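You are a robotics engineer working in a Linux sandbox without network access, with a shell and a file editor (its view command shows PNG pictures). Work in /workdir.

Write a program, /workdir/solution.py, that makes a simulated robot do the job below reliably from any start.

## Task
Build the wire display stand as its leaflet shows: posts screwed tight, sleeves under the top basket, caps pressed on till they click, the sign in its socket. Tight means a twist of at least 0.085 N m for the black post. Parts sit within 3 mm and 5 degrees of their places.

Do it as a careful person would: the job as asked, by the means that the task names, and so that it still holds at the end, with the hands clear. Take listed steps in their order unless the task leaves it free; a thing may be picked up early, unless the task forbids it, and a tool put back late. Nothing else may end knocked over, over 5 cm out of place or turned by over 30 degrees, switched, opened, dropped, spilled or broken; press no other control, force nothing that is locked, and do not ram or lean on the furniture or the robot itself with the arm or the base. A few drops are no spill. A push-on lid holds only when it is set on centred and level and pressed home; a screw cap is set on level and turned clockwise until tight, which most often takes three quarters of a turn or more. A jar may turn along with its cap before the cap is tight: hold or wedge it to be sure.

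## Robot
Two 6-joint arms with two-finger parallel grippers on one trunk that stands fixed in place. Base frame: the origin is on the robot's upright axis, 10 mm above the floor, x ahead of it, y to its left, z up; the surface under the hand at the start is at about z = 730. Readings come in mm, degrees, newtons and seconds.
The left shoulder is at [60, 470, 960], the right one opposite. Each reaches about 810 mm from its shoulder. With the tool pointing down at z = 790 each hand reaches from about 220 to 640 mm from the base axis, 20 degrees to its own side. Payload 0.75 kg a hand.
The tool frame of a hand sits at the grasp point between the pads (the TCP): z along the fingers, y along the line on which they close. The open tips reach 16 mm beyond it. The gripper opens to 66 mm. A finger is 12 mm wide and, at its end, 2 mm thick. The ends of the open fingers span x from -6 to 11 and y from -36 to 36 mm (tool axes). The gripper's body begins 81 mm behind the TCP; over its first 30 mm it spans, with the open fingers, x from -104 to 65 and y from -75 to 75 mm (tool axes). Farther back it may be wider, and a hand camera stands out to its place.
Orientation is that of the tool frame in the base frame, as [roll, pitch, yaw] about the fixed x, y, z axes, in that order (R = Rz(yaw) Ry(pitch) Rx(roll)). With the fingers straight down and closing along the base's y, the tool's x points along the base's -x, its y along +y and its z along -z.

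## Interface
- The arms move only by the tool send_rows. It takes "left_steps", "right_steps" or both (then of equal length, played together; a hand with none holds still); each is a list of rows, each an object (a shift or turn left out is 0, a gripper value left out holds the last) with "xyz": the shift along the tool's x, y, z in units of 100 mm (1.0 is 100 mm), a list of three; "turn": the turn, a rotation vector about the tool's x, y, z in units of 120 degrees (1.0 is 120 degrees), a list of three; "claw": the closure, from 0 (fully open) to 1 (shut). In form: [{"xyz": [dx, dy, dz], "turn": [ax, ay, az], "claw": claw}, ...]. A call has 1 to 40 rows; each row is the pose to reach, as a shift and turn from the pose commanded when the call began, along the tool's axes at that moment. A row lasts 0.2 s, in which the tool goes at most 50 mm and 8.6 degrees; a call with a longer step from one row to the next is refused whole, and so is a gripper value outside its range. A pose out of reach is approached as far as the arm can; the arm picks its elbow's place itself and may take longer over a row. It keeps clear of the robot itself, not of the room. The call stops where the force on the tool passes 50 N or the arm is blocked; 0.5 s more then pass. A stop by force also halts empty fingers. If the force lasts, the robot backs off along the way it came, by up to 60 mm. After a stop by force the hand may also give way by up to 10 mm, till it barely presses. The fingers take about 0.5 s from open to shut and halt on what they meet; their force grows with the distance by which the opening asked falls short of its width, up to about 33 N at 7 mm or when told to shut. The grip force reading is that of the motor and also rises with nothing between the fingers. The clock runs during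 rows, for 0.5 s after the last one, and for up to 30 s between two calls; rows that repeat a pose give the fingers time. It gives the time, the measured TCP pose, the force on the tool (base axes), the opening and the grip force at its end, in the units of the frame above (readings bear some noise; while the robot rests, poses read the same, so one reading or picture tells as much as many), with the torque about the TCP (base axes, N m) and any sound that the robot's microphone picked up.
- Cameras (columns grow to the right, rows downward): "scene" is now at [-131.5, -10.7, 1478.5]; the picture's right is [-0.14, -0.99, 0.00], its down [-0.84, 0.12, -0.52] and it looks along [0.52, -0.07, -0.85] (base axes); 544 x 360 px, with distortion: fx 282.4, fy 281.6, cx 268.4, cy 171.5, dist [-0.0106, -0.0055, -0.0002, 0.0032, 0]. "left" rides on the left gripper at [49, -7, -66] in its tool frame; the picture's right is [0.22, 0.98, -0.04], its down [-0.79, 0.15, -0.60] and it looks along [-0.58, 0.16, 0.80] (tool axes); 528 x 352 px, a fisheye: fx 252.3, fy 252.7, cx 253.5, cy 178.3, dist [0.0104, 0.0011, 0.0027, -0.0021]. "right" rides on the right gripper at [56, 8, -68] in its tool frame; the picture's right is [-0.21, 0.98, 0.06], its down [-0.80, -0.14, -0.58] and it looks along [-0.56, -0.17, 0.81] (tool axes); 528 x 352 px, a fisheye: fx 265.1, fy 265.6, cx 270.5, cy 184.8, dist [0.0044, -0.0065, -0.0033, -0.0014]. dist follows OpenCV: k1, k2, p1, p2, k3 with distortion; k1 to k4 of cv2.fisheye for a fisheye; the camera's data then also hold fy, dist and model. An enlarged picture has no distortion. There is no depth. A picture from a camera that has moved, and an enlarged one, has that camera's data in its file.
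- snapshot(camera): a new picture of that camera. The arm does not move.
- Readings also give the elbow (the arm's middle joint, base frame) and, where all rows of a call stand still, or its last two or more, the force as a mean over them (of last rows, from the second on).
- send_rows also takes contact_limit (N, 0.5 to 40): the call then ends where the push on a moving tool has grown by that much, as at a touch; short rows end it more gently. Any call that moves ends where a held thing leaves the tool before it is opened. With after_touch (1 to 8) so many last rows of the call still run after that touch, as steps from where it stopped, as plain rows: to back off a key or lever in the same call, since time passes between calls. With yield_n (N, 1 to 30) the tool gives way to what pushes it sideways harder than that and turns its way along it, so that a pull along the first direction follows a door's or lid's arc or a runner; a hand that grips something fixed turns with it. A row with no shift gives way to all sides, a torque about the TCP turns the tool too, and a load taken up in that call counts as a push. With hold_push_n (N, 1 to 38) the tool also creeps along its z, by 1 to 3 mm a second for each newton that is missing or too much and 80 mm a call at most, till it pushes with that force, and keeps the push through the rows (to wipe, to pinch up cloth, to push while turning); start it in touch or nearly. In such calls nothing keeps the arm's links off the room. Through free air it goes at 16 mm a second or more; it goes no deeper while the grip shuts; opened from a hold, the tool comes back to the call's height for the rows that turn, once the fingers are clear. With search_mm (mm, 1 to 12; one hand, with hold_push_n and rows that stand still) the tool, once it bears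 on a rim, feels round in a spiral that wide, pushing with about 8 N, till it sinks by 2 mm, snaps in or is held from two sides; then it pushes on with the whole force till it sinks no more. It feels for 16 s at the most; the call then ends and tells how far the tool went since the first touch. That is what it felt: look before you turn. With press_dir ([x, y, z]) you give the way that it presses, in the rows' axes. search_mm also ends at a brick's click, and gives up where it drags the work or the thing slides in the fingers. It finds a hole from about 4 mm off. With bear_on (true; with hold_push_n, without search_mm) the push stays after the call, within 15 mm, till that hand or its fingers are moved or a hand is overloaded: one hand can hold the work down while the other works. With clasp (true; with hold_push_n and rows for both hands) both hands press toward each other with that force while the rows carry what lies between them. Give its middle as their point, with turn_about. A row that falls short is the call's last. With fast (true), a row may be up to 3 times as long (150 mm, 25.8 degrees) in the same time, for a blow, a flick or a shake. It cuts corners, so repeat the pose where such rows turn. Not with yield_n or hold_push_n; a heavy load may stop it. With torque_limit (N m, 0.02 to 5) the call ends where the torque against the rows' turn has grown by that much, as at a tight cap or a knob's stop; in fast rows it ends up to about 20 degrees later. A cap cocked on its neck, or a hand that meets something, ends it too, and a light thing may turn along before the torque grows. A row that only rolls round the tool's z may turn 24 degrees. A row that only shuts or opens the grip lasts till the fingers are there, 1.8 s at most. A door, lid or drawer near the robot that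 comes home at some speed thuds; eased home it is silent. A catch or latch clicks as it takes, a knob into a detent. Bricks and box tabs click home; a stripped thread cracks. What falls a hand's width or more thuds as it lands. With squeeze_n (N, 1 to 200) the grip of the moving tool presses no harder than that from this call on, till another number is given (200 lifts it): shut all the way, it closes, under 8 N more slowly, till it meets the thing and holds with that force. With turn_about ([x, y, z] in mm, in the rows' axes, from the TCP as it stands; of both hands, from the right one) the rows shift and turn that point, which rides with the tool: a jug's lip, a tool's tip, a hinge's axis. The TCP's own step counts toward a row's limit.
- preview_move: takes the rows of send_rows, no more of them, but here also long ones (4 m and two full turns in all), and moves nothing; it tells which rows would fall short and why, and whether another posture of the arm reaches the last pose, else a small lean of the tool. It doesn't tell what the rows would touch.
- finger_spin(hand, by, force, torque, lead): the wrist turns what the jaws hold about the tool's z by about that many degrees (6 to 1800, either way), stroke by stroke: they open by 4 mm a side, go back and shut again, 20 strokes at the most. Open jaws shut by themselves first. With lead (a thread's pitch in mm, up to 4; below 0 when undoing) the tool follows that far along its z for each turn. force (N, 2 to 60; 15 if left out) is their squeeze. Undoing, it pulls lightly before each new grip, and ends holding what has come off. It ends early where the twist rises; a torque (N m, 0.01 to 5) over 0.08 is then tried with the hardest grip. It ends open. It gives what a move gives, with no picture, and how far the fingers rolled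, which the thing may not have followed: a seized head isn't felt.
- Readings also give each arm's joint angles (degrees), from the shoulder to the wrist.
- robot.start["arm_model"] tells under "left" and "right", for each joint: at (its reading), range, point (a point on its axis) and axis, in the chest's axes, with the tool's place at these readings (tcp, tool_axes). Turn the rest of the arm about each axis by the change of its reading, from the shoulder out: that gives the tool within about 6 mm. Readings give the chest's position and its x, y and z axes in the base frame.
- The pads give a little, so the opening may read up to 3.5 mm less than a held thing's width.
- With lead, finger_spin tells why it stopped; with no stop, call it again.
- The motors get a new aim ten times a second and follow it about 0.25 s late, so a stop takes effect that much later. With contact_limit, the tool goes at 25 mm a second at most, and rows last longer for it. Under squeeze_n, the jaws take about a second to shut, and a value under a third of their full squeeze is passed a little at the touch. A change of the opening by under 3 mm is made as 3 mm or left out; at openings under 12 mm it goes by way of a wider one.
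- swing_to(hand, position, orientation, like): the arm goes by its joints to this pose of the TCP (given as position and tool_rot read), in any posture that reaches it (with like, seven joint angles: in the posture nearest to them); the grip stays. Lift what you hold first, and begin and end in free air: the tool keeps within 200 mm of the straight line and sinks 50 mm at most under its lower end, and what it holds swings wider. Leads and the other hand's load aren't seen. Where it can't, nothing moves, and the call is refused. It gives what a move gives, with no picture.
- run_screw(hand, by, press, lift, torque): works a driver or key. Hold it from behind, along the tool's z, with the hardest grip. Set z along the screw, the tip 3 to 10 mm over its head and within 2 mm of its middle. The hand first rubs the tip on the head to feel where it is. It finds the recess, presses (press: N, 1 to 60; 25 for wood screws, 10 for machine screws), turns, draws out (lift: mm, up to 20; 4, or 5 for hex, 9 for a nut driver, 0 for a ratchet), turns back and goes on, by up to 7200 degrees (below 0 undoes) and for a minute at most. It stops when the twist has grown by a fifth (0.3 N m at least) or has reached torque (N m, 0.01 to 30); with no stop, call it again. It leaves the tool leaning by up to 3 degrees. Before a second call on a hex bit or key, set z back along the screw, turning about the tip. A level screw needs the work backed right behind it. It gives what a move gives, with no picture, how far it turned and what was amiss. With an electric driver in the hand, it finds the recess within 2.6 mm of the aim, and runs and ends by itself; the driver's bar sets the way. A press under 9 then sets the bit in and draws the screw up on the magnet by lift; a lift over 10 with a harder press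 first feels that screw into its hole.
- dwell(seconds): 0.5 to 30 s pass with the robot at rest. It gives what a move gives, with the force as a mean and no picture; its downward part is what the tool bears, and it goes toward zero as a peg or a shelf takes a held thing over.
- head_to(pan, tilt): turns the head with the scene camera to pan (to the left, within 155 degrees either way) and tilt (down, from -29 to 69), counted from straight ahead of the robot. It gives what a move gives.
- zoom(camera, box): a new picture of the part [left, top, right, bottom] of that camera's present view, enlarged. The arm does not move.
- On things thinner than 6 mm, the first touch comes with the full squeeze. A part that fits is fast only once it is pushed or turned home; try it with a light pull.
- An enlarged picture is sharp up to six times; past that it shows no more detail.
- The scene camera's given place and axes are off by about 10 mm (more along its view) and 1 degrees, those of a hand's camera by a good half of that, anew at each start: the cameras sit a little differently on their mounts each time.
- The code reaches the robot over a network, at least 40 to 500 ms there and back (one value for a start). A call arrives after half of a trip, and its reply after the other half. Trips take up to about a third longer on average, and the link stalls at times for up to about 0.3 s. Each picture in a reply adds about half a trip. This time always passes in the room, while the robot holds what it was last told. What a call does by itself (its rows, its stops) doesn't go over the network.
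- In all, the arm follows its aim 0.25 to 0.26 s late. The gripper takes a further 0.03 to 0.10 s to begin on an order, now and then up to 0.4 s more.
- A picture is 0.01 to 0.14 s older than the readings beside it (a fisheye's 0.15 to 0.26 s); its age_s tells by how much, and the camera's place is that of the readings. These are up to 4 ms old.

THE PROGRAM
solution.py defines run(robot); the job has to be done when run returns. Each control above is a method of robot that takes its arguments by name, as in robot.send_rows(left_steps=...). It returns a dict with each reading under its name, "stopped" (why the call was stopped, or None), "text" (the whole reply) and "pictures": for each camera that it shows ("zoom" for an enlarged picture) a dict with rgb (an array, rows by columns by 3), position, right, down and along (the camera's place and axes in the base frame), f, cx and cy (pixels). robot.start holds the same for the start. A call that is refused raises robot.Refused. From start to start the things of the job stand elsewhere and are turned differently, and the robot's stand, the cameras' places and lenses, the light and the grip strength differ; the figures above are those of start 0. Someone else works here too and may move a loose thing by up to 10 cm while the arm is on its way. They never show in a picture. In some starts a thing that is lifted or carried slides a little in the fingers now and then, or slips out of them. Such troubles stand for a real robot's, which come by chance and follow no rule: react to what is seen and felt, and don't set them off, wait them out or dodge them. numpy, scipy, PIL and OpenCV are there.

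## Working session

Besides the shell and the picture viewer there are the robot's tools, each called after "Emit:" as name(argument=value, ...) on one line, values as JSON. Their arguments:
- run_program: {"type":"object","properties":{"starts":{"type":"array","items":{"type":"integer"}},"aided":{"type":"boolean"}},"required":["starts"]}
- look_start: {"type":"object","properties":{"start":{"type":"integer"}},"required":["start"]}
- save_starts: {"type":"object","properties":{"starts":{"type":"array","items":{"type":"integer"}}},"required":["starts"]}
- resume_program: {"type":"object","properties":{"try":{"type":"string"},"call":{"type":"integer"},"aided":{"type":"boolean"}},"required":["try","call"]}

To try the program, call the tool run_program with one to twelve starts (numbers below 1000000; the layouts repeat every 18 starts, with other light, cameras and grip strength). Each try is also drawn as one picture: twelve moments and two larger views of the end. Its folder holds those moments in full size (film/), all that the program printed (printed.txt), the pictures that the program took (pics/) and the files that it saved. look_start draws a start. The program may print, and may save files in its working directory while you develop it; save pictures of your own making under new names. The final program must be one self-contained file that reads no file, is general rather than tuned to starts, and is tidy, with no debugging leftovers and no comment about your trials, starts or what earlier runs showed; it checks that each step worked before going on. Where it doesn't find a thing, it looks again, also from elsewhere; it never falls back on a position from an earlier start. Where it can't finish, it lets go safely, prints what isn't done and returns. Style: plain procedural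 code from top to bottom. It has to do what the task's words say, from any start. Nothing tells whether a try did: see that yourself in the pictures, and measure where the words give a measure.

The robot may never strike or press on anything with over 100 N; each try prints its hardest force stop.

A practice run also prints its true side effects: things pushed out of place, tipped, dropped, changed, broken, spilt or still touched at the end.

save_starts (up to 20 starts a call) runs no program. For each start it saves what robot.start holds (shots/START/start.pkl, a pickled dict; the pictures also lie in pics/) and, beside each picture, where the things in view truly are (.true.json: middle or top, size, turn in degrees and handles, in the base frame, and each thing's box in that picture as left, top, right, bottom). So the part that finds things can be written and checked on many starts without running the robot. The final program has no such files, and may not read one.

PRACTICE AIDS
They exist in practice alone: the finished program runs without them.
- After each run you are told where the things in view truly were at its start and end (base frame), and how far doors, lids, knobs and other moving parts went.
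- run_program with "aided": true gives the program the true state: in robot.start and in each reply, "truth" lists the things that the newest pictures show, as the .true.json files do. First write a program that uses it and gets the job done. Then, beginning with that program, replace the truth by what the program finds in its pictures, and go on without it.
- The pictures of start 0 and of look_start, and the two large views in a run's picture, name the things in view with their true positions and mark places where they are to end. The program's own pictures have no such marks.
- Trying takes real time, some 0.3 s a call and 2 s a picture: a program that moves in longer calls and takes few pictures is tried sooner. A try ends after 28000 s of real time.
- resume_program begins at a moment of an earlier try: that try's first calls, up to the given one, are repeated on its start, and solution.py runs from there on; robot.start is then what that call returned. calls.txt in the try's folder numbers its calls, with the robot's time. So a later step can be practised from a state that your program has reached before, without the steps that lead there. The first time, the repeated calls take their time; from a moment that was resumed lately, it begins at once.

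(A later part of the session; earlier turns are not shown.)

```bash
cd /workdir && cat src/kin.py src/vis.py src/shapes.py
```

```text
import numpy as np
import cv2
from scipy.spatial.transform import Rotation
from scipy import ndimage, optimize

HANDS = ("left", "right")
SIDE = {"left": -1.0, "right": 1.0}
SHOULDER = {"left": np.array([60.0, 470.0, 960.0]), "right": np.array([60.0, -470.0, 960.0])}
UPPER_ARM = np.array([59.55, 0.0, 300.0])
FOREARM = 300.0
HAND_LENGTH = 199.7
JOINT_LOW = np.array([-175.0, -104.0, 2.0, -175.0, -105.0, -175.0])
JOINT_HIGH = np.array([175.0, 70.0, 178.0, 175.0, 126.0, 175.0])
TOOL_IN_LINK = np.array([[0.0, 0.0, 1.0], [0.0, 1.0, 0.0], [-1.0, 0.0, 0.0]])
UP = np.array([0.0, 0.0, 1.0])


def rot_x(deg):
    c, s = np.cos(np.radians(deg)), np.sin(np.radians(deg))
    return np.array([[1, 0, 0], [0, c, -s], [0, s, c]])


def rot_y(deg):
    c, s = np.cos(np.radians(deg)), np.sin(np.radians(deg))
    return np.array([[c, 0, s], [0, 1, 0], [-s, 0, c]])


def rot_z(deg):
    c, s = np.cos(np.radians(deg)), np.sin(np.radians(deg))
    return np.array([[c, -s, 0], [s, c, 0], [0, 0, 1]])


def rot_of(vector_deg):
    return cv2.Rodrigues(np.radians(np.asarray(vector_deg, float)))[0]


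def vector_of(rot):
    return Rotation.from_matrix(rot).as_rotvec(degrees=True)


def pose(rot, position):
    out = np.eye(4)
    out[:3, :3] = rot
    out[:3, 3] = position
    return out


def inverse(frame):
    return pose(frame[:3, :3].T, -frame[:3, :3].T @ frame[:3, 3])


def apply(frame, points):
    return np.asarray(points, float) @ frame[:3, :3].T + frame[:3, 3]


def unit(v):
    v = np.asarray(v, float)
    return v / np.maximum(np.linalg.norm(v, axis=-1, keepdims=True), 1e-12)


def wrap(deg):
    return (deg + 180.0) % 360.0 - 180.0


def chain(hand, q):
    """Tool pose, a point on each joint axis and the axes for joint angles q."""
    s = SIDE[hand]
    waist = rot_z(s * q[0])
    elbow = SHOULDER[hand] + waist @ rot_y(q[1]) @ UPPER_ARM
    fore = waist @ rot_y(q[1] + q[2] - 90.0)
    wrist = elbow + FOREARM * fore[:, 0]
    rolled = fore @ rot_x(s * q[3])
    link = rolled @ rot_y(q[4]) @ rot_x(s * q[5])
    points = np.array([SHOULDER[hand], SHOULDER[hand], elbow, wrist, wrist, wrist])
    axes = np.array([s * UP, waist[:, 1], waist[:, 1], s * fore[:, 0], rolled[:, 1], s * link[:, 0]])
    return pose(link @ TOOL_IN_LINK, wrist + HAND_LENGTH * link[:, 0]), points, axes


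def forward(hand, q):
    return chain(hand, q)[0]


def joints_for(hand, tool, near):
    """Joint angles nearest to `near` that give this tool pose, or None."""
    s = SIDE[hand]
    wrist = tool[:3, 3] - HAND_LENGTH * tool[:3, 2] - SHOULDER[hand]
    upper = np.linalg.norm(UPPER_ARM)
    span = np.linalg.norm(wrist)
    if not 100.0 < span < upper + FOREARM:
        return None
    yaw = np.degrees(np.arctan2(wrist[1], wrist[0]))
    lean = np.degrees(np.arctan2(np.hypot(wrist[0], wrist[1]), wrist[2]))
    crook = np.degrees(np.arctan2(UPPER_ARM[0], UPPER_ARM[2]))
    q1 = lean - np.degrees(np.arccos((upper ** 2 + span ** 2 - FOREARM ** 2) / (2 * upper * span))) - crook
    q2 = np.degrees(np.arccos((span ** 2 - upper ** 2 - FOREARM ** 2) / (2 * upper * FOREARM))) + crook
    m = (rot_z(yaw) @ rot_y(q1 + q2 - 90.0)).T @ tool[:3, :3] @ TOOL_IN_LINK.T
    best = None
    for flip in (1.0, -1.0):
        q4 = flip * np.degrees(np.arccos(np.clip(m[0, 0], -1, 1)))
        q3 = np.degrees(np.arctan2(flip * m[1, 0], -flip * m[2, 0])) if abs(q4) > 0.01 else s * near[3]
        rest = (rot_x(q3) @ rot_y(q4)).T @ m
        q = np.array([s * yaw, q1, q2, s * q3, q4, s * np.degrees(np.arctan2(rest[2, 1], rest[1, 1]))])
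        if np.all(q >= JOINT_LOW) and np.all(q <= JOINT_HIGH):
            if best is None or abs(q[3] - near[3]) < abs(best[3] - near[3]):
                best = q
    return best


def tool_rot(heading, tilt, roll=0.0):
    """Tool axes: fingers tilted from straight down toward the heading, then rolled about themselves."""
    return rot_z(heading) @ rot_y(90.0 - tilt) @ TOOL_IN_LINK @ rot_z(roll)


def bearing(hand, point):
    d = np.asarray(point)[:2] - SHOULDER[hand][:2]
    return np.degrees(np.arctan2(d[1], d[0]))


# ---------------------------------------------------------------- pictures

def middle_pixel(pic):
    return np.array([pic["cx"], pic["cy"]]) - (0.75 if pic.get("model") == "fisheye" else 0.5)


def project(pic, points):
    """Pixels of points given in the camera's frame."""
    x, y, z = points[..., 0], points[..., 1], points[..., 2]
    if pic.get("model") == "fisheye":
        off = np.maximum(np.hypot(x, y), 1e-9)
        angle = np.minimum(np.arctan2(off, z), 1.45)
        gain = angle * np.polyval(np.append(pic["dist"][::-1], 1.0), angle ** 2) / off
    else:
        gain = 1.0 / np.maximum(z, 0.15 * np.hypot(x, y) + 1e-9)
    return np.stack([pic["f"] * gain * x, pic.get("fy", pic["f"]) * gain * y], -1) + middle_pixel(pic)


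def rays(pic, pixels):
    """Unit directions, in the camera's frame, through these pixels."""
    pixels = np.asarray(pixels, float) - middle_pixel(pic)
    x, y = pixels[..., 0] / pic["f"], pixels[..., 1] / pic.get("fy", pic["f"])
    if pic.get("model") != "fisheye":
        return unit(np.stack([x, y, np.ones_like(x)], -1))
    bent = np.maximum(np.hypot(x, y), 1e-9)
    angle = bent.copy()
    for _ in range(8):
        angle = bent / np.polyval(np.append(pic["dist"][::-1], 1.0), np.minimum(angle, 1.45) ** 2)
    return np.stack([np.sin(angle) * x / bent, np.sin(angle) * y / bent, np.cos(angle)], -1)


def sample(image, pixels):
    flat = np.asarray(pixels, np.float32).reshape(-1, 2)
    count = len(flat)
    padded = np.zeros((-(-max(count, 1) // 1000) * 1000, 2), np.float32)
    padded[:count] = flat
    out = cv2.remap(image, padded.reshape(-1, 1000, 2), None, cv2.INTER_LINEAR, borderMode=cv2.BORDER_REPLICATE)
    return out.reshape((-1,) + image.shape[2:])[:count].reshape(np.shape(pixels)[:-1] + image.shape[2:])


def rod(start, end, radius, end_radius=None):
    return [*start, *end, radius, radius if end_radius is None else end_radius]


def lathe(profile, x=0.0, y=0.0):
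    """Upright rods from (bottom, top, bottom radius, top radius) rows."""
    return [rod((x, y, z0), (x, y, z1), r0, r1) for z0, z1, r0, r1 in profile]


def moved(frame, rods):
    return np.hstack([apply(frame, rods[:, :3]), apply(frame, rods[:, 3:6]), rods[:, 6:]])


def circle_axes(rods):
    axis = unit(rods[:, 3:6] - rods[:, :3])
    across = unit(np.cross(axis, rods[:, :3] + [1e-4, 2e-4, 0.0]))
    return axis, across, np.cross(axis, across)


def silhouette(pic, rods, fine=1):
    """Mask of the pixels that rods (in the camera's frame) cover."""
    height, width = pic["rgb"].shape[:2]
    mask = np.zeros((height * fine, width * fine), np.uint8)
    if len(rods):
        _, across, toward = circle_axes(rods)
        turn = np.linspace(0, 2 * np.pi, 20, endpoint=False)[:, None]
        ring = across[:, None] * np.cos(turn) + toward[:, None] * np.sin(turn)
        for one, circle in zip(rods, ring):
            t = np.linspace(0, 1, 2 + int(np.linalg.norm(one[3:6] - one[:3]) / 20))[:, None, None]
            points = one[:3] + t * (one[3:6] - one[:3]) + circle * (one[6] + t * (one[7] - one[6]))
            pixels = np.round(((project(pic, points) + 0.5) * fine - 0.5) * 8).astype(np.int32)
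            for k in np.nonzero(np.minimum(points[:-1, 0, 2], points[1:, 0, 2]) > 5)[0]:
                cv2.fillConvexPoly(mask, cv2.convexHull(pixels[k:k + 2].reshape(-1, 2)), 255, shift=3)
    return mask


def outline(rods, counts):
    """Points, tangents and outward directions along the contours of rods seen from the origin."""
    axis, across, toward = circle_axes(rods)
    length = np.linalg.norm(rods[:, 3:6] - rods[:, :3], axis=1)
    slope = (rods[:, 7] - rods[:, 6]) / length
    away = -np.sum(rods[:, :3] * toward, axis=1)
    level = -np.sum(rods[:, :3] * axis, axis=1)
    lean = (rods[:, 6] + slope * level) / np.maximum(away, 1e-6)
    parts = []
    i = np.repeat(np.arange(len(rods)), counts[0])
    t = np.concatenate([(np.arange(n) + 0.5) / n for n in counts[0]])[:, None]
    s = np.clip(lean[i], -1, 1)[:, None]
    for side in (1.0, -1.0):
        out = side * across[i] * np.sqrt(1 - s ** 2) + toward[i] * s
        points = rods[i, :3] + t * (rods[i, 3:6] - rods[i, :3]) + out * (rods[i, 6:7] + t * (rods[i, 7:8] - rods[i, 6:7]))
        parts.append((points, unit(axis[i] + out * slope[i, None]), out, i, np.abs(lean[i]) < 1))
    i = np.repeat(np.arange(len(rods)), counts[1])
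    turn = np.concatenate([2 * np.pi * (np.arange(n) + 0.5) / max(n, 1) for n in counts[1]])[:, None]
    out = across[i] * np.cos(turn) + toward[i] * np.sin(turn)
    wall_seen = np.sin(turn[:, 0]) > lean[i]
    for end, sign in ((0, -1.0), (1, 1.0)):
        points = rods[i, 3 * end:3 * end + 3] + out * rods[i, 6 + end, None]
        face_seen = sign * (level[i] - end * length[i]) > 0
        parts.append((points, np.cross(axis[i], out), out + sign * axis[i], i, face_seen != wall_seen))
    points, tangents, outward, index, real = (np.concatenate(p) for p in zip(*parts))
    normal = unit(np.cross(points, tangents))
    normal *= np.sign(np.sum(normal * outward, axis=1))[:, None]
    return points, tangents, normal, index, real


def sample_counts(pic, rods, spacing=5.0):
    step = spacing * np.linalg.norm(rods[:, :3] + rods[:, 3:6], axis=1) / 2 / pic["f"]
    along = np.clip(np.round(np.linalg.norm(rods[:, 3:6] - rods[:, :3], axis=1) / step), 0, 70)
    around = np.where(rods[:, 6] > 3.0, np.clip(2 * np.pi * rods[:, 6] / step, 12, 120), 0)
    return along.astype(int), around.astype(int)


def visible_outline(pic, rods, hidden):
    """Contour points of rods (camera frame) that stand free of the rods themselves and of the hidden mask."""
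    counts = sample_counts(pic, rods)
    points, tangents, normals, index, real = outline(rods, counts)
    pixels = project(pic, points)
    along = unit(project(pic, points + 0.1 * tangents) - pixels)
    out = np.stack([-along[:, 1], along[:, 0]], -1)
    out *= np.sign(np.sum(out * (project(pic, points + 0.1 * normals) - pixels), axis=1))[:, None]
    height, width = hidden.shape
    keep = real & (points[:, 2] > 15) & np.all((pixels > 4) & (pixels < [width - 5, height - 5]), axis=1)
    own = silhouette(pic, rods, 2)
    for gap in (1.5, 3.0):
        keep &= sample(own, (pixels + gap * out + 0.5) * 2 - 0.5) < 100
    keep &= (sample(hidden, pixels + 2 * out) < 100) & (sample(hidden, pixels - out) < 100)
    return points[keep], tangents[keep], normals[keep], index[keep], keep, counts


def find_edges(pic, image, points, tangents, normals, reach, contrast):
    """For each contour point, the plane through the camera and the nearest rise of the image outward."""
    pixels = project(pic, points)
    along = unit(project(pic, points + 0.1 * tangents) - pixels)
    out = np.stack([-along[:, 1], along[:, 0]], -1)
    gain = np.sum(out * (project(pic, points + 0.1 * normals) - pixels), axis=1) * 10
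    out *= np.sign(gain)[:, None]
    steps = np.arange(-np.ceil(reach) - 1.5, np.ceil(reach) + 1.6, 0.5)
    profile = sample(image, pixels[:, None] + steps[:, None] * out[:, None])
    rise = (profile[:, 4:] + profile[:, 3:-1] - profile[:, 1:-3] - profile[:, :-4]) / 3
    steps = steps[3:-3]
    before, here, after = rise[:, :-2], rise[:, 1:-1], rise[:, 2:]
    peak = (here >= before) & (here > after) & (here > contrast)
    best = np.argmax(peak * np.sqrt(np.abs(here)) * np.exp(-0.5 * (steps / (0.8 * reach)) ** 2), axis=1)
    row = np.arange(len(points))
    a, b, c = before[row, best], here[row, best], after[row, best]
    offset = steps[best] + 0.25 * np.clip((a - c) / np.minimum(a - 2 * b + c, -1e-9), -1, 1)
    planes = unit(np.cross(rays(pic, pixels + offset[:, None] * out), tangents))
    planes *= (np.sign(np.sum(planes * normals, axis=1)) * np.abs(gain))[:, None]
    return planes, peak[row, best] * np.clip(b / (3 * contrast), 0, 1)


def fit_shape(pic, image, rods, frame, hidden, reaches, slack=(5.0, 20.0), contrast=0.03):
    """Move a shape (frame: its pose in the camera) till its contours lie on the image's edges.

    slack holds the degrees and millimetres by which the given pose is doubted.
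    Returns the pose, the share of contour points that found their edge, their number and the
    matrix that turns the pose's twelve numbers into pixel errors.
    """
    start = frame
    stiffness = np.diag(np.repeat(np.asarray(slack, float), 6 // len(slack)) ** -2.0)
    for turn, reach in enumerate(reaches):
        if turn in (0, len(reaches) - 2):
            points, tangents, normals = visible_outline(pic, moved(frame, rods), hidden)[:3]
            if len(points) < 12:
                return start, 0.0, 0, np.zeros((12, 12))
            local = apply(inverse(frame), points), tangents @ frame[:3, :3], normals @ frame[:3, :3]
        planes, found = find_edges(pic, image, apply(frame, local[0]), local[1] @ frame[:3, :3].T,
                                   local[2] @ frame[:3, :3].T, reach, contrast)
        swell = 0.0
        for spread in np.maximum(reach * np.array([0.7, 0.4, 0.25]), 0.5):
            points = apply(frame, local[0])
            error = np.sum(planes * points, axis=1) + swell
            weight = found / (1 + (error / spread) ** 2) ** 2 / (1 + spread ** 2)
            turned = planes @ frame[:3, :3]
            slopes = np.hstack([np.radians(np.cross(local[0], turned)), turned, np.ones((len(error), 1))])
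            change = inverse(start) @ frame
            normal = slopes.T @ (slopes * weight[:, None])
            normal[:6, :6] += stiffness
            normal[6, 6] += 0.2 * weight.sum() + 1.0
            pull = slopes.T @ (weight * error)
            pull[:6] += stiffness @ np.append(vector_of(change[:3, :3]), change[:3, 3])
            pull[6] += (0.2 * weight.sum() + 1.0) * swell
            step = -np.linalg.solve(normal, pull)
            frame = frame @ pose(rot_of(step[:3]), step[3:6])
            swell += step[6]
    error = np.sum(planes * apply(frame, local[0]), axis=1) + swell
    good = (found > 0) & (np.abs(error) < 0.8)
    terms = (planes[:, :, None] * np.hstack([local[0], np.ones((len(error), 1))])[:, None]).reshape(-1, 12)
    matrix = np.linalg.qr(np.vstack([terms * np.sqrt(weight)[:, None], np.zeros((12, 12))]), mode="r")
    pic["dbg"] = (project(pic, apply(frame, local[0])), good, error, swell)
    return frame, good.mean(), int(good.sum()), matrix


def brightness(pic):
    """Brightness as a share of the table's, which is what black parts stand out from."""
    value = cv2.GaussianBlur(pic["rgb"].astype(np.float32), (0, 0), 0.6)
    blue = (value[..., 2] > 1.2 * value[..., 0]) & (value[..., 2] > 50)
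    value = value.max(axis=2)
    level = np.percentile(value[blue], 60) if blue.mean() > 0.03 else max(np.percentile(value, 70), 60.0)
    return value / np.float32(level)


# ---------------------------------------------------------------- the kit's shapes, at full size

CORNERS = np.array([[110.0, 60.0], [-110.0, 60.0], [-110.0, -60.0], [110.0, -60.0]])
SHOULDER_TOP = 58.0
STUD_TOP = 67.0


def wire_shelf(z):
    rods = [rod((x, -60, z + 4.3), (x, 60, z + 4.3), 1.2) for x in np.linspace(-74, 74, 9)]
    heights = (z + 1.95, z + 21.7)
    xs, ys = np.linspace(-96.6, 96.6, 9), np.linspace(-46.6, 46.6, 5)
    for s in (1, -1):
        for h in heights:
            rods += [rod((-97, 60 * s, h), (97, 60 * s, h), 1.8), rod((110 * s, -47, h), (110 * s, 47, h), 1.8)]
        rods.append(rod((-110, 30 * s, z + 1.8), (110, 30 * s, z + 1.8), 1.8))
        rods += [rod((xs[k], 60 * s, heights[k % 2]), (xs[k + 1], 60 * s, heights[1 - k % 2]), 1.3) for k in range(8)]
        rods += [rod((110 * s, ys[k], heights[k % 2]), (110 * s, ys[k + 1], heights[1 - k % 2]), 1.3) for k in range(4)]
    return rods


def at_corners(profile):
    return [one for x, y in CORNERS for one in lathe(profile, x, y)]


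BASE = np.array(at_corners([(0, 4.4, 11, 11), (4.4, 16.8, 7.6, 7.6), (16.8, 41.6, 13.4, 13.4), (41.6, SHOULDER_TOP, 7.8, 7.8)])
                + wire_shelf(17.7))
BASKET = np.array(at_corners([(0, 24.1, 14, 14)]) + wire_shelf(0.0))
```

```bash
cd /workdir && cat src/motion.py src/devlog.py exp/m1.py exp/e6.py devtools.py sheet.py tools_log.py
```

```text
# ---------------------------------------------------------------- reading and moving the arms

STIFFNESS = np.radians([80.0, 265.0, 227.0, 78.0, 37.0, 10.4])


class Trouble(Exception):
    """A step that could not be done."""


def gravity_torques(hand, q):
    tool, points, axes = chain(hand, q)
    masses = ((0.8, 0.35 * points[1] + 0.65 * points[2], 2), (0.75, (points[2] + points[3]) / 2, 3),
              (0.8, apply(tool, [-15.0, 0.0, -115.0]), 6))
    return sum(-9.81e-3 * kg * np.cross(axes, centre - points)[:, 2] * (np.arange(6) < joints)
               for kg, centre, joints in masses)


def jacobian(hand, q, point=(0.0, 0.0, 0.0)):
    """Tool pose, and the shift (mm) of a point on the tool and its turn (degrees) for a degree of each joint."""
    tool, points, axes = chain(hand, q)
    return tool, np.vstack([np.radians(np.cross(axes, apply(tool, point) - points)).T, axes.T])


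def pose_gap(goal, tool, point=(0.0, 0.0, 0.0)):
    return np.append(apply(goal, point) - apply(tool, point), vector_of(goal[:3, :3] @ tool[:3, :3].T))


def note_readings(job, reply):
    """Keep both arms' readings; the pose reading sharpens the coarser joint readings."""
    if "left_position" not in reply:
        return reply
    for hand in HANDS:
        arm = job[hand]
        read = pose(Rotation.from_euler("xyz", reply[hand + "_tool_rot"], degrees=True).as_matrix(),
                    reply[hand + "_position"])
        q = np.delete(np.array(reply[hand + "_joint angles"], float), 2)
        tool, slopes = jacobian(hand, q)
        weight = np.array([1, 1, 1, 2, 2, 2.0])
        q += np.linalg.lstsq(np.vstack([slopes * weight[:, None], 2 * np.eye(6)]),
                             np.append(pose_gap(read, tool) * weight, np.zeros(6)), rcond=None)[0]
        arm["way"] = np.clip(arm["way"] + (q - arm.get("q", q)) / 0.25, -1, 1)
        arm.update(q=q, read=read, width=reply[hand + "_width"], force=np.array(reply[hand + "_wrist_force"]),
                   torque=np.array(reply[hand + "_ft_torque"]))
    return reply


def joint_errors(errors, torques, way):
    """By how much the joints truly differ from their readings: offset, give under load and play."""
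    return errors[:6] + errors[6:12] * torques + errors[12:18] * way


def true_joints(job, hand):
    arm = job[hand]
    return arm["q"] + joint_errors(arm["errors"], gravity_torques(hand, arm["q"]), arm["way"])


def true_tool(job, hand):
    return forward(hand, true_joints(job, hand))


def command_for(job, hand, q, way):
    """The joint command that leaves the joints truly at q when they arrive going this way."""
    arm = job[hand]
    torques = gravity_torques(hand, q)
    sag = np.array([0, 0.12, 0.14, 0, 0.25, 0]) * torques
    friction = np.array([0.18, 0.15, 0.15, 0.18, 0.22, 0.2]) + np.array([0, 0.07, 0.09, 0, 0, 0]) * np.abs(torques)
    lag = sag + arm["sag"] - way * (friction + arm["friction"])
    return q - joint_errors(arm["errors"], torques, np.where(way, way, arm["way"])) - lag


def solve_near(hand, goal, q, point=(0.0, 0.0, 0.0), weights=(3.0, 3.0, 3.0)):
    """Joint angles close to q that bring a point of the tool to its place at the goal pose."""
    weight = np.append(np.ones(3), weights)
    start, q = q, q.copy()
    for _ in range(12):
        tool, slopes = jacobian(hand, q, point)
        step = np.linalg.lstsq(np.vstack([slopes * weight[:, None], 0.15 * np.eye(6)]),
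                               np.append(pose_gap(goal, tool, point) * weight, 0.15 * (start - q)), rcond=None)[0]
        q = np.clip(q + step / max(1.0, np.abs(step).max() / 15), REACH_LOW, REACH_HIGH)
        if np.abs(step).max() < 0.005:
            break
    return q

REACH_LOW = np.array([-170.0, -100.0, 16.0, -172.0, -100.0, -172.0])
REACH_HIGH = np.array([170.0, 68.0, 175.0, 172.0, 123.0, 172.0])

def between(first, last, share):
    turn = vector_of(first[:3, :3].T @ last[:3, :3])
    return pose(first[:3, :3] @ rot_of(turn * share), first[:3, 3] + share * (last[:3, 3] - first[:3, 3]))


def straight_joints(hand, q, goal, step, point=(0.0, 0.0, 0.0), weights=(3.0, 3.0, 3.0)):
    """Joint angles along the straight way from q to the goal pose, step mm apart."""
    first = forward(hand, q)
    gap = pose_gap(goal, first)
    count = int(max(1, np.ceil(np.linalg.norm(gap[:3]) / step), np.ceil(np.linalg.norm(gap[3:]) / 5.0)))
    path = []
    for k in range(1, count + 1):
        q = solve_near(hand, between(first, goal, k / count), q, point, weights)
        path.append(q)
    return path


def guess_command(job, hand):
    """After a stop the command is no longer known; take it from where the arm rests."""
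    arm = job[hand]
    arm["aim"] = command_for(job, hand, true_joints(job, hand), np.zeros(6))
    arm["sure"] = False


def play(job, hand, commands, opening=None, **options):
    """Send joint commands as rows. Tells whether all were played."""
    arm = job[hand]
    commands = list(commands)
    filled, last = [], arm["aim"]
    for q in commands:
        gap = pose_gap(forward(hand, q), forward(hand, last))
        count = int(max(1, np.ceil(np.linalg.norm(gap[:3]) / 42), np.ceil(np.linalg.norm(gap[3:]) / 7.5)))
        filled += [last + (q - last) * k / count for k in range(1, count + 1)]
        last = q
    for at in range(0, len(filled), 40):
        back = inverse(forward(hand, arm["aim"]))
        rows = []
        for q in filled[at:at + 40]:
            shift = back @ forward(hand, q)
            rows.append({"xyz": (shift[:3, 3] / 100).tolist(), "turn": (vector_of(shift[:3, :3]) / 120).tolist()})
            if opening is not None:
                rows[-1]["claw"] = float(np.clip(1 - opening / 66.0, 0, 1))
        reply = note_readings(job, job["robot"].send_rows(**{hand + "_steps": rows}, **options))
        arm["aim"] = filled[at:at + 40][-1]
        arm["reply"] = reply
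        if reply["stopped"] or any("out of reach" in key for key in reply):
            print("stop", reply["stopped"], [v for k, v in reply.items() if "out of reach" in k])
            guess_command(job, hand)
            return False
    return True


def follow(job, hand, path, learn=True, **options):
    """Lead the true joints along a path, allowing for sag and friction, and learn from where they end."""
    arm = job[hand]
    last, commands = true_joints(job, hand), []
    for q in path:
        way = np.sign(q - last) * (np.abs(q - last) > 0.015)
        commands.append(command_for(job, hand, q, way))
        last = q
    done = play(job, hand, commands + commands[-1:] * (len(commands) > 1), **options)
    if done and learn:
        miss = np.clip(true_joints(job, hand) - last, -0.8, 0.8) * [1, 1, 1, 0, 1, 0] * np.abs(way)
        arm["sag"] = np.clip(arm["sag"] + 0.4 * miss, -1.5, 1.5)
        arm["friction"] = np.clip(arm["friction"] - 0.2 * miss * way, -0.15, 0.4)
    return done


def glide(job, hand, goal, step=12.0, point=(0.0, 0.0, 0.0), weights=(3.0, 3.0, 3.0), **options):
    """Move the true tool along a straight line."""
    return follow(job, hand, straight_joints(hand, true_joints(job, hand), goal, step, point, weights), **options)


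def settle(job, hand, goal, point=(0.0, 0.0, 0.0), within=0.5, tries=6, weights=(3.0, 3.0, 3.0)):
    """Creep till a point of the tool stands where the goal pose puts it. Returns the sideways miss."""
    for attempt in range(tries + 1):
        q = true_joints(job, hand)
        tool, slopes = jacobian(hand, q, point)
        gap = pose_gap(goal, tool, point)
        level = np.linalg.norm(gap[3:] * weights) < 2.4
        if attempt == tries or (np.hypot(*gap[:2]) < within and abs(gap[2]) < 0.6 + within and (level or attempt > 1)):
            return np.hypot(*gap[:2])
        if level or attempt > 1:
            step = np.linalg.lstsq(np.vstack([slopes[:3, :3] * [[1], [1], [0.4]], 0.3 * np.eye(3)]),
                                   np.append(gap[:3] * [1, 1, 0.4], np.zeros(3)), rcond=None)[0]
            follow(job, hand, [q + np.append(step, np.zeros(3))])
        else:
            follow(job, hand, [solve_near(hand, goal, q, point, weights)])


def swing(job, hand, q):
    """Go by the joints to the true angles q."""
    arm = job[hand]
    command = np.clip(command_for(job, hand, q, np.sign(q - true_joints(job, hand))), JOINT_LOW + 1, JOINT_HIGH - 1)
    goal = forward(hand, command)
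    reply = note_readings(job, job["robot"].swing_to(
        hand=hand, position=goal[:3, 3].tolist(), like=np.insert(command, 2, 0.0).tolist(),
        orientation=Rotation.from_matrix(goal[:3, :3]).as_euler("xyz", degrees=True).tolist()))
    arm.update(aim=command, sure=True)
    if reply["stopped"]:
        guess_command(job, hand)
    return not reply["stopped"]


def set_grip(job, hand, opening, squeeze=200):
    play(job, hand, [job[hand]["aim"]] * 2, opening, squeeze_n=squeeze)
    return job[hand]["width"]


def new_job(robot):
    job = {"robot": robot}
    for hand in HANDS:
        job[hand] = {"way": np.zeros(6), "errors": np.zeros(18), "sag": np.zeros(6), "friction": np.zeros(6)}
    note_readings(job, robot.start)
    for hand in HANDS:
        guess_command(job, hand)
        pic = robot.start["pictures"][hand]
        axes = Rotation.from_matrix(np.array([pic["right"], pic["down"], pic["along"]]).T).as_matrix()
        job[hand]["mount"] = inverse(job[hand]["read"]) @ pose(axes, pic["position"])
        job[hand]["lens"] = pic
    return job

# ---- development only ----
import pickle, time, traceback
class Logged:
    def __init__(s, robot):
        s.r = robot; s.start = robot.start; s.Refused = robot.Refused; s.n = 0
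        s.log = [(0, 'start', {}, s.strip(robot.start))]; s.truth = robot.start.get('truth')
    def strip(s, r):
        o = {k: v for k, v in r.items() if k != 'pictures'}
        o['pictures'] = {c: {k: v for k, v in p.items() if k != 'rgb'} for c, p in r.get('pictures', {}).items()}
        return o
    def __getattr__(s, name):
        def f(**kw):
            s.n += 1
            try:
                r = getattr(s.r, name)(**kw)
            except s.Refused as e:
                s.log.append((s.n, name, kw, {'refused': str(e)})); raise
            s.log.append((s.n, name, kw, s.strip(r)))
            if r.get('truth'): s.truth = r['truth']
            return r
        return f
EXTRA = {}
_inner_run = run
def run(robot):
    L = Logged(robot)
    t0 = time.time(); c0 = time.process_time()
    try:
        _inner_run(L)
    except Exception:
        print(traceback.format_exc()[-900:])
    finally:
        pickle.dump(L.log, open('log.pkl', 'wb'))
        pickle.dump(EXTRA, open('extra.pkl', 'wb'))
        print('real %.0f s, cpu %.0f s, calls %d' % (time.time() - t0, time.process_time() - c0, L.n))

np.set_printoptions(suppress=True,precision=2,linewidth=200)
CAL={'left':([0.18,2.36,-2.82,-4.48,3.06,4.12],[0.07,-0.33,0.68,-0.21,-1.0,3.6]),'right':([-0.53,0.55,0.6,5.12,-12.81,-5.15],[0.02,-0.8,0.83,0.69,-1.58,0])}
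Z6=np.zeros(6)
def setup(robot):
    job=new_job(robot)
    for h in HANDS:
        m,o=CAL[h]; job[h]['errors'][:6]=o
        job[h]['mount']=pose(rot_z(-SIDE[h]*o[5]),[0,0,0])@job[h]['mount']@pose(rot_of(m[:3]),m[3:])
    EXTRA['cams']={}
    return job
def zoom_on(job,h,X,half):
    C=true_tool(job,h)@job[h]['mount']
    u,v=project(job[h]['lens'],apply(inverse(C),X))
    u = float(np.clip(u, half, 528 - half)); v = float(np.clip(v, half, 352 - half))
    p=job['robot'].zoom(camera=h, box=[int(u - half), int(v - half), int(u + half), int(v + half)])['pictures']['zoom']
    EXTRA['cams'][job['robot'].n]=(C,true_tool(job,h),job[h]['width']); p['pose']=C
    return p
def head(job,X,half=30):
    c=np.array([[0.0854,-0.9963,0],[-0.5727,-0.0491,-0.8183],[0.8153,0.0699,-0.5748]])@(np.array(X)-[-107,8.6,1515])
    u,v=268.4+282.4*c[0]/c[2],171.5+282*c[1]/c[2]
    job['robot'].zoom(camera='scene',box=[int(u-1.5*half),int(v-half),int(u+1.5*half),int(v+half)])
def tell(job,*names):
    print(job['robot'].n,*[(t['name'][-5:],[int(c) for c in t['centre']],t['yaw'],t['tilt']) for n,X in names for t in job['robot'].truth if n in t['name'] and np.hypot(*(np.array(t['centre'])-X)[:2])<25])
def extra(r): return {k:v for k,v in r.items() if k not in('text','t','truth','pictures','chest position','chest axes','head pan, tilt') and not k.startswith(('left_','right_')) and 'allow' not in k and v is not None}
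def at(T,d): return pose(T[:3,:3],T[:3,3]+d)

def run(robot):
    job=setup(robot); h='left'; sc=0.959
    robot.head_to(pan=5,tilt=35)
    swing(job,'right',joints_for('right',pose(tool_rot(50,50),[360,-60,880]),Z6))
    B=pose(rot_z(-95),[617,105,730.3])
    G=pose(tool_rot(-18,0),[475+2.5,332-0.8,873])
    set_grip(job,h,40)
    swing(job,h,joints_for(h,at(G,[0,0,60]),Z6)); zoom_on(job,h,[475,332,850],70)
    glide(job,h,G,8); print('settle',settle(job,h,G),robot.n); zoom_on(job,h,[475,332,850],90)
    print('w',set_grip(job,h,0)); zoom_on(job,h,[475,332,850],90)
    glide(job,h,at(G,[0,0,75]),5); zoom_on(job,h,[475,332,850+75],90)
    glide(job,h,at(G,[0,-80,75]),10)
    stud=apply(B,[-110*sc,-60*sc,STUD_TOP*sc]); tip=np.array([2.5,0,139.0])
    R=tool_rot(-26,0)
    def over(dz,dx=0): return pose(R,stud+[dx,0,dz]-R@tip)
    glide(job,h,over(14),8,tip); settle(job,h,over(8),tip)
    p=zoom_on(job,h,stud+[30,-50,0],100)
    T,sh,cnt,_=fit_shape(p,brightness(p),BASE*sc,inverse(p['pose'])@B,np.zeros((528,528),np.uint8),[5,3,2,1.5,1.5]); B=p['pose']@T
    s2=apply(B,[-110*sc,-60*sc,STUD_TOP*sc]); print('fit',round(sh,2),cnt,s2-stud); stud=s2
    print('settle',settle(job,h,over(3),tip),robot.n)
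    def see():
        zoom_on(job,'right',stud,25); head(job,stud+[0,0,20]); tell(job,('post',stud),('base',B[:3,3])); print('   tip',apply(true_tool(job,h),tip)-stud,job[h]['force'],job[h]['torque'],job[h]['q'][5].round())
    zoom_on(job,h,stud,35); see()
    glide(job,h,over(-4),1.5,tip,learn=False); see()
    glide(job,h,over(-12),2,tip,learn=False); see()
    for k in range(4):
        r=note_readings(job,robot.finger_spin(hand=h,by=540,force=15,torque=0.15,lead=1.25)); print(r['t'],extra(r)); see()
import pickle,glob,numpy as np
from PIL import Image
np.set_printoptions(suppress=True,linewidth=200,precision=2)
def load(run):
    """-> list of (n, name, kw, reply); pictures get 'file', plus 'state' = last readings"""
    d=glob.glob(f'/workdir/runs/{run}')[0]
    log=pickle.load(open(d+'/log.pkl','rb'))
    files=sorted([f for f in glob.glob(d+'/pics/*.png') if not f.split('/')[-1].startswith('000_')],key=lambda f:int(f.split('/')[-1].split('_')[0]))
    k=0; pics={}; state=None
    for n,name,kw,r in log:
        if 'left_position' in r: state=r
        for c,p in r.get('pictures',{}).items():
            p['state']=state; p['cam']=kw.get('camera',c); p['truth']=r.get('truth')
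            if n==0: p['file']=d+f'/pics/000_{c}.png'; pics[c]=p
            else:
                p['file']=files[k] if k<len(files) else None; k+=1; pics[n]=p
    return log,pics
def rgb(p): return np.array(Image.open(p['file']).convert('RGB'))
import sys,glob
from devtools import *
from PIL import Image,ImageDraw
run=sys.argv[1]; cols=int(sys.argv[2]); w=int(sys.argv[3]); ids=sys.argv[4:]
log,pics=load(run); ims=[]
if len(ids)==1 and '-' in ids[0]:
    a,b=map(int,ids[0].split('-')); ids=[str(n) for n in pics if isinstance(n,int) and a<=n<=b]
for i in ids:
    im=Image.open(pics[int(i)]['file']).convert('RGB')
    im=im.resize((w,int(im.size[1]*w/im.size[0])),Image.LANCZOS); ImageDraw.Draw(im).text((3,3),i+' '+pics[int(i)]['cam'],fill=(255,255,0)); ims.append(im)
h=max(im.size[1] for im in ims); W=Image.new('RGB',(w*cols,h*((len(ims)+cols-1)//cols)))
for j,im in enumerate(ims): W.paste(im,((j%cols)*w,(j//cols)*h))
W.save('tmp/s.png')
import pickle,sys,numpy as np
np.set_printoptions(suppress=True,linewidth=200)
run=sys.argv[1]; a=int(sys.argv[2]); b=int(sys.argv[3])
log=pickle.load(open(f'runs/{run}/log.pkl','rb'))
std={'text','t','truth','pictures','chest position','chest axes','head pan, tilt','arm_model','taken'}
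for n,name,kw,r in log:
    if a<=n<=b and name not in('zoom','snapshot'):
        hs=[h for h in('left','right') if h+'_steps' in kw or kw.get('hand')==h]
        o={k:v for k,v in r.items() if k not in std and not k.startswith(('left_','right_')) and 'joints allow' not in k and v is not None}
        print(n,name,{k:(len(v) if k.endswith('steps') else v) for k,v in kw.items() if k not in('position','orientation','like','hand')},'t',r.get('t'),*[f"{h[0]} p{r[h+'_position']} q{np.delete(r[h+'_joint angles'],2).tolist()} F{r[h+'_wrist_force']} M{r[h+'_ft_torque']} w{r[h+'_width']} g{r[h+'_grip_force']}".replace(', ',',') for h in hs if h+'_position' in r],o)
```

```bash
cd /workdir && cat exp/m0.py exp/e2.py && ls runs && python sheet.py '011_*' 4 400 1-60 && cat runs/011_start0/printed.txt | tail -30
```

```text
S = {}
def take(r):
    if 'left_position' in r:
        S['r'] = r
        for h in HANDS:
            S['T', h] = pose(Rotation.from_euler('xyz', r[h + '_tool_rot'], degrees=True).as_matrix(), r[h + '_position'])
            S['q', h] = np.delete(np.array(r[h + '_joint angles'], float), 2)
    return r
def send(robot, hand, poses, claw=None, **kw):
    for i in range(0, len(poses), 40):
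        rows = []
        for T in poses[i:i + 40]:
            D = inverse(S['C', hand]) @ T
            row = {'xyz': (D[:3, 3] / 100).tolist(), 'turn': (vector_of(D[:3, :3]) / 120).tolist()}
            if claw is not None: row['claw'] = claw
            rows.append(row)
        r = take(robot.send_rows(**{hand + '_steps': rows}, **kw))
        S['C', hand] = poses[i:i + 40][-1]
        if r['stopped']: print('STOPPED', r['stopped']); break
    return r
def line(A, B, mm=30, deg=6):
    v = vector_of(A[:3, :3].T @ B[:3, :3]); d = B[:3, 3] - A[:3, 3]
    n = int(max(1, np.ceil(np.linalg.norm(d) / mm), np.ceil(np.linalg.norm(v) / deg)))
    return [pose(A[:3, :3] @ rot_of(v * k / n), A[:3, 3] + d * k / n) for k in range(1, n + 1)]
def go(robot, hand, T, **kw):
    r = send(robot, hand, line(S['C', hand], T) + [T], **kw)
    return r
def init(robot):
    take(robot.start)
    for h in HANDS:
        S['C', h] = S['T', h].copy()
        T = pose(tool_rot(0, 0), S['T', h][:3, 3] + [0, 0, 10])
        r = take(robot.swing_to(hand=h, position=T[:3, 3].tolist(), orientation=Rotation.from_matrix(T[:3, :3]).as_euler('xyz', degrees=True).tolist()))
        S['C', h] = T
def fish(p, X):
    R = np.array([p['right'], p['down'], p['along']]); c = R @ (np.asarray(X) - p['position'])
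    r = np.hypot(c[0], c[1]); th = np.arctan2(r, c[2]); k = p['dist']
    d = th * (1 + k[0] * th**2 + k[1] * th**4 + k[2] * th**6 + k[3] * th**8)
    return np.array([p['cx'] + p['f'] * d * c[0] / r, p['cy'] + p['fy'] * d * c[1] / r])
def zoom_at(robot, hand, p, X, half):
    u, v = fish(p, X)
    u = float(np.clip(u, half, 528 - half)); v = float(np.clip(v, half, 352 - half))
    return robot.zoom(camera=hand, box=[int(u - half), int(v - half), int(u + half), int(v + half)])

def run(robot):
    init(robot)
    robot.head_to(pan=5, tilt=35)
    def see(): robot.zoom(camera='scene', box=[170,160,350,290]); print([(t['name'],t['centre'],t['yaw'],t['tilt']) for t in robot.truth[:2]], S['r']['left_wrist_force'], S['r']['left_width'])
    go(robot, 'right', pose(tool_rot(20, 0), [300, -300, 1030]))
    h='left'
    for X,tilt,d,yaw in (([446,191,748],0,[-60,90,0],-6),([626,210,764],28,[-65,0,0],-5)):
        X=np.array(X,float); R=tool_rot(yaw,tilt)
        go(robot,h,pose(R,X+[-30,0,220]),claw=0.5)
        go(robot,h,pose(R,X+[0,0,60]))
        e=S['T',h][:3,3]-S['C',h][:3,3]; print(e)
        X=X-e
        go(robot,h,pose(R,X)); see()
        send(robot,h,[S['C',h]]*4,claw=1.0); see()
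        go(robot,h,pose(R,X+[0,0,40])); see()
        send(robot,h,line(S['C',h],pose(R,X+d+[0,0,40]),8)); see()
        go(robot,h,pose(R,X+d)); see()
        send(robot,h,[S['C',h]]*4,claw=0.6)
        go(robot,h,pose(R,X+d+[0,0,200])); see()
002_start0
003_start1
003_start1005
003_start18
004_start1
005_start0
006_start0
007_start0
007_start1
007_start3
007_start6
008_start0
009_start0
010_start0
010_start6
011_start0
settle 0.3999097360955944 10
w 13.9
fit 0.45 677 [0.03 1.57 0.88]
settle 2.53878889429182 30
33 (' post', [569, 216, 872], 155.0, 1) (' base', [617, 105, 762], -95.0, 0)
   tip [ 2.34 -0.99  4.1 ] [18.1 -8.6  2.2] [0.11 0.2  0.02] -3.0
36 (' post', [571, 215, 867], 155.0, 1) (' base', [617, 105, 762], -95.0, 0)
   tip [ 4.44 -2.08 -0.36] [-14.5   6.8   1.1] [ 0.07 -0.05  0.03] -3.0
39 (' post', [573, 214, 867], 155.0, 2) (' base', [617, 105, 762], -95.0, 0)
   tip [ 6.96 -3.46 -0.44] [15.2 -7.6  6.8] [0.21 0.3  0.02] -3.0
68.5 {'stopped': 'the grip shut on nothing', 'fingers rolled': 150.0, 'strokes': 2}
42 (' base', [617, 105, 762], -95.0, 0)
   tip [-2.89 -0.21  4.39] [-1.8  0.4  0.9] [-0.06  0.1   0.  ] -175.0
71.8 {'stopped': 'the jaws are shut, and hold nothing', 'fingers rolled': 0.0, 'strokes': 0}
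45 (' base', [617, 105, 762], -95.0, 0)
   tip [-2.89 -0.21  4.39] [-1.4  0.9  1.3] [-0.03  0.09  0.  ] -175.0
75.2 {'stopped': 'the jaws are shut, and hold nothing', 'fingers rolled': 0.0, 'strokes': 0}
48 (' base', [617, 105, 762], -95.0, 0)
   tip [-2.89 -0.21  4.39] [-1.3  0.2 -0.1] [0.   0.11 0.  ] -175.0
78.5 {'stopped': 'the jaws are shut, and hold nothing', 'fingers rolled': 0.0, 'strokes': 0}
51 (' base', [617, 105, 762], -95.0, 0)
   tip [-2.89 -0.21  4.39] [-0.7  1.2  0.4] [-0.04  0.13 -0.01] -175.0
real 73 s, cpu 0 s, calls 51
```

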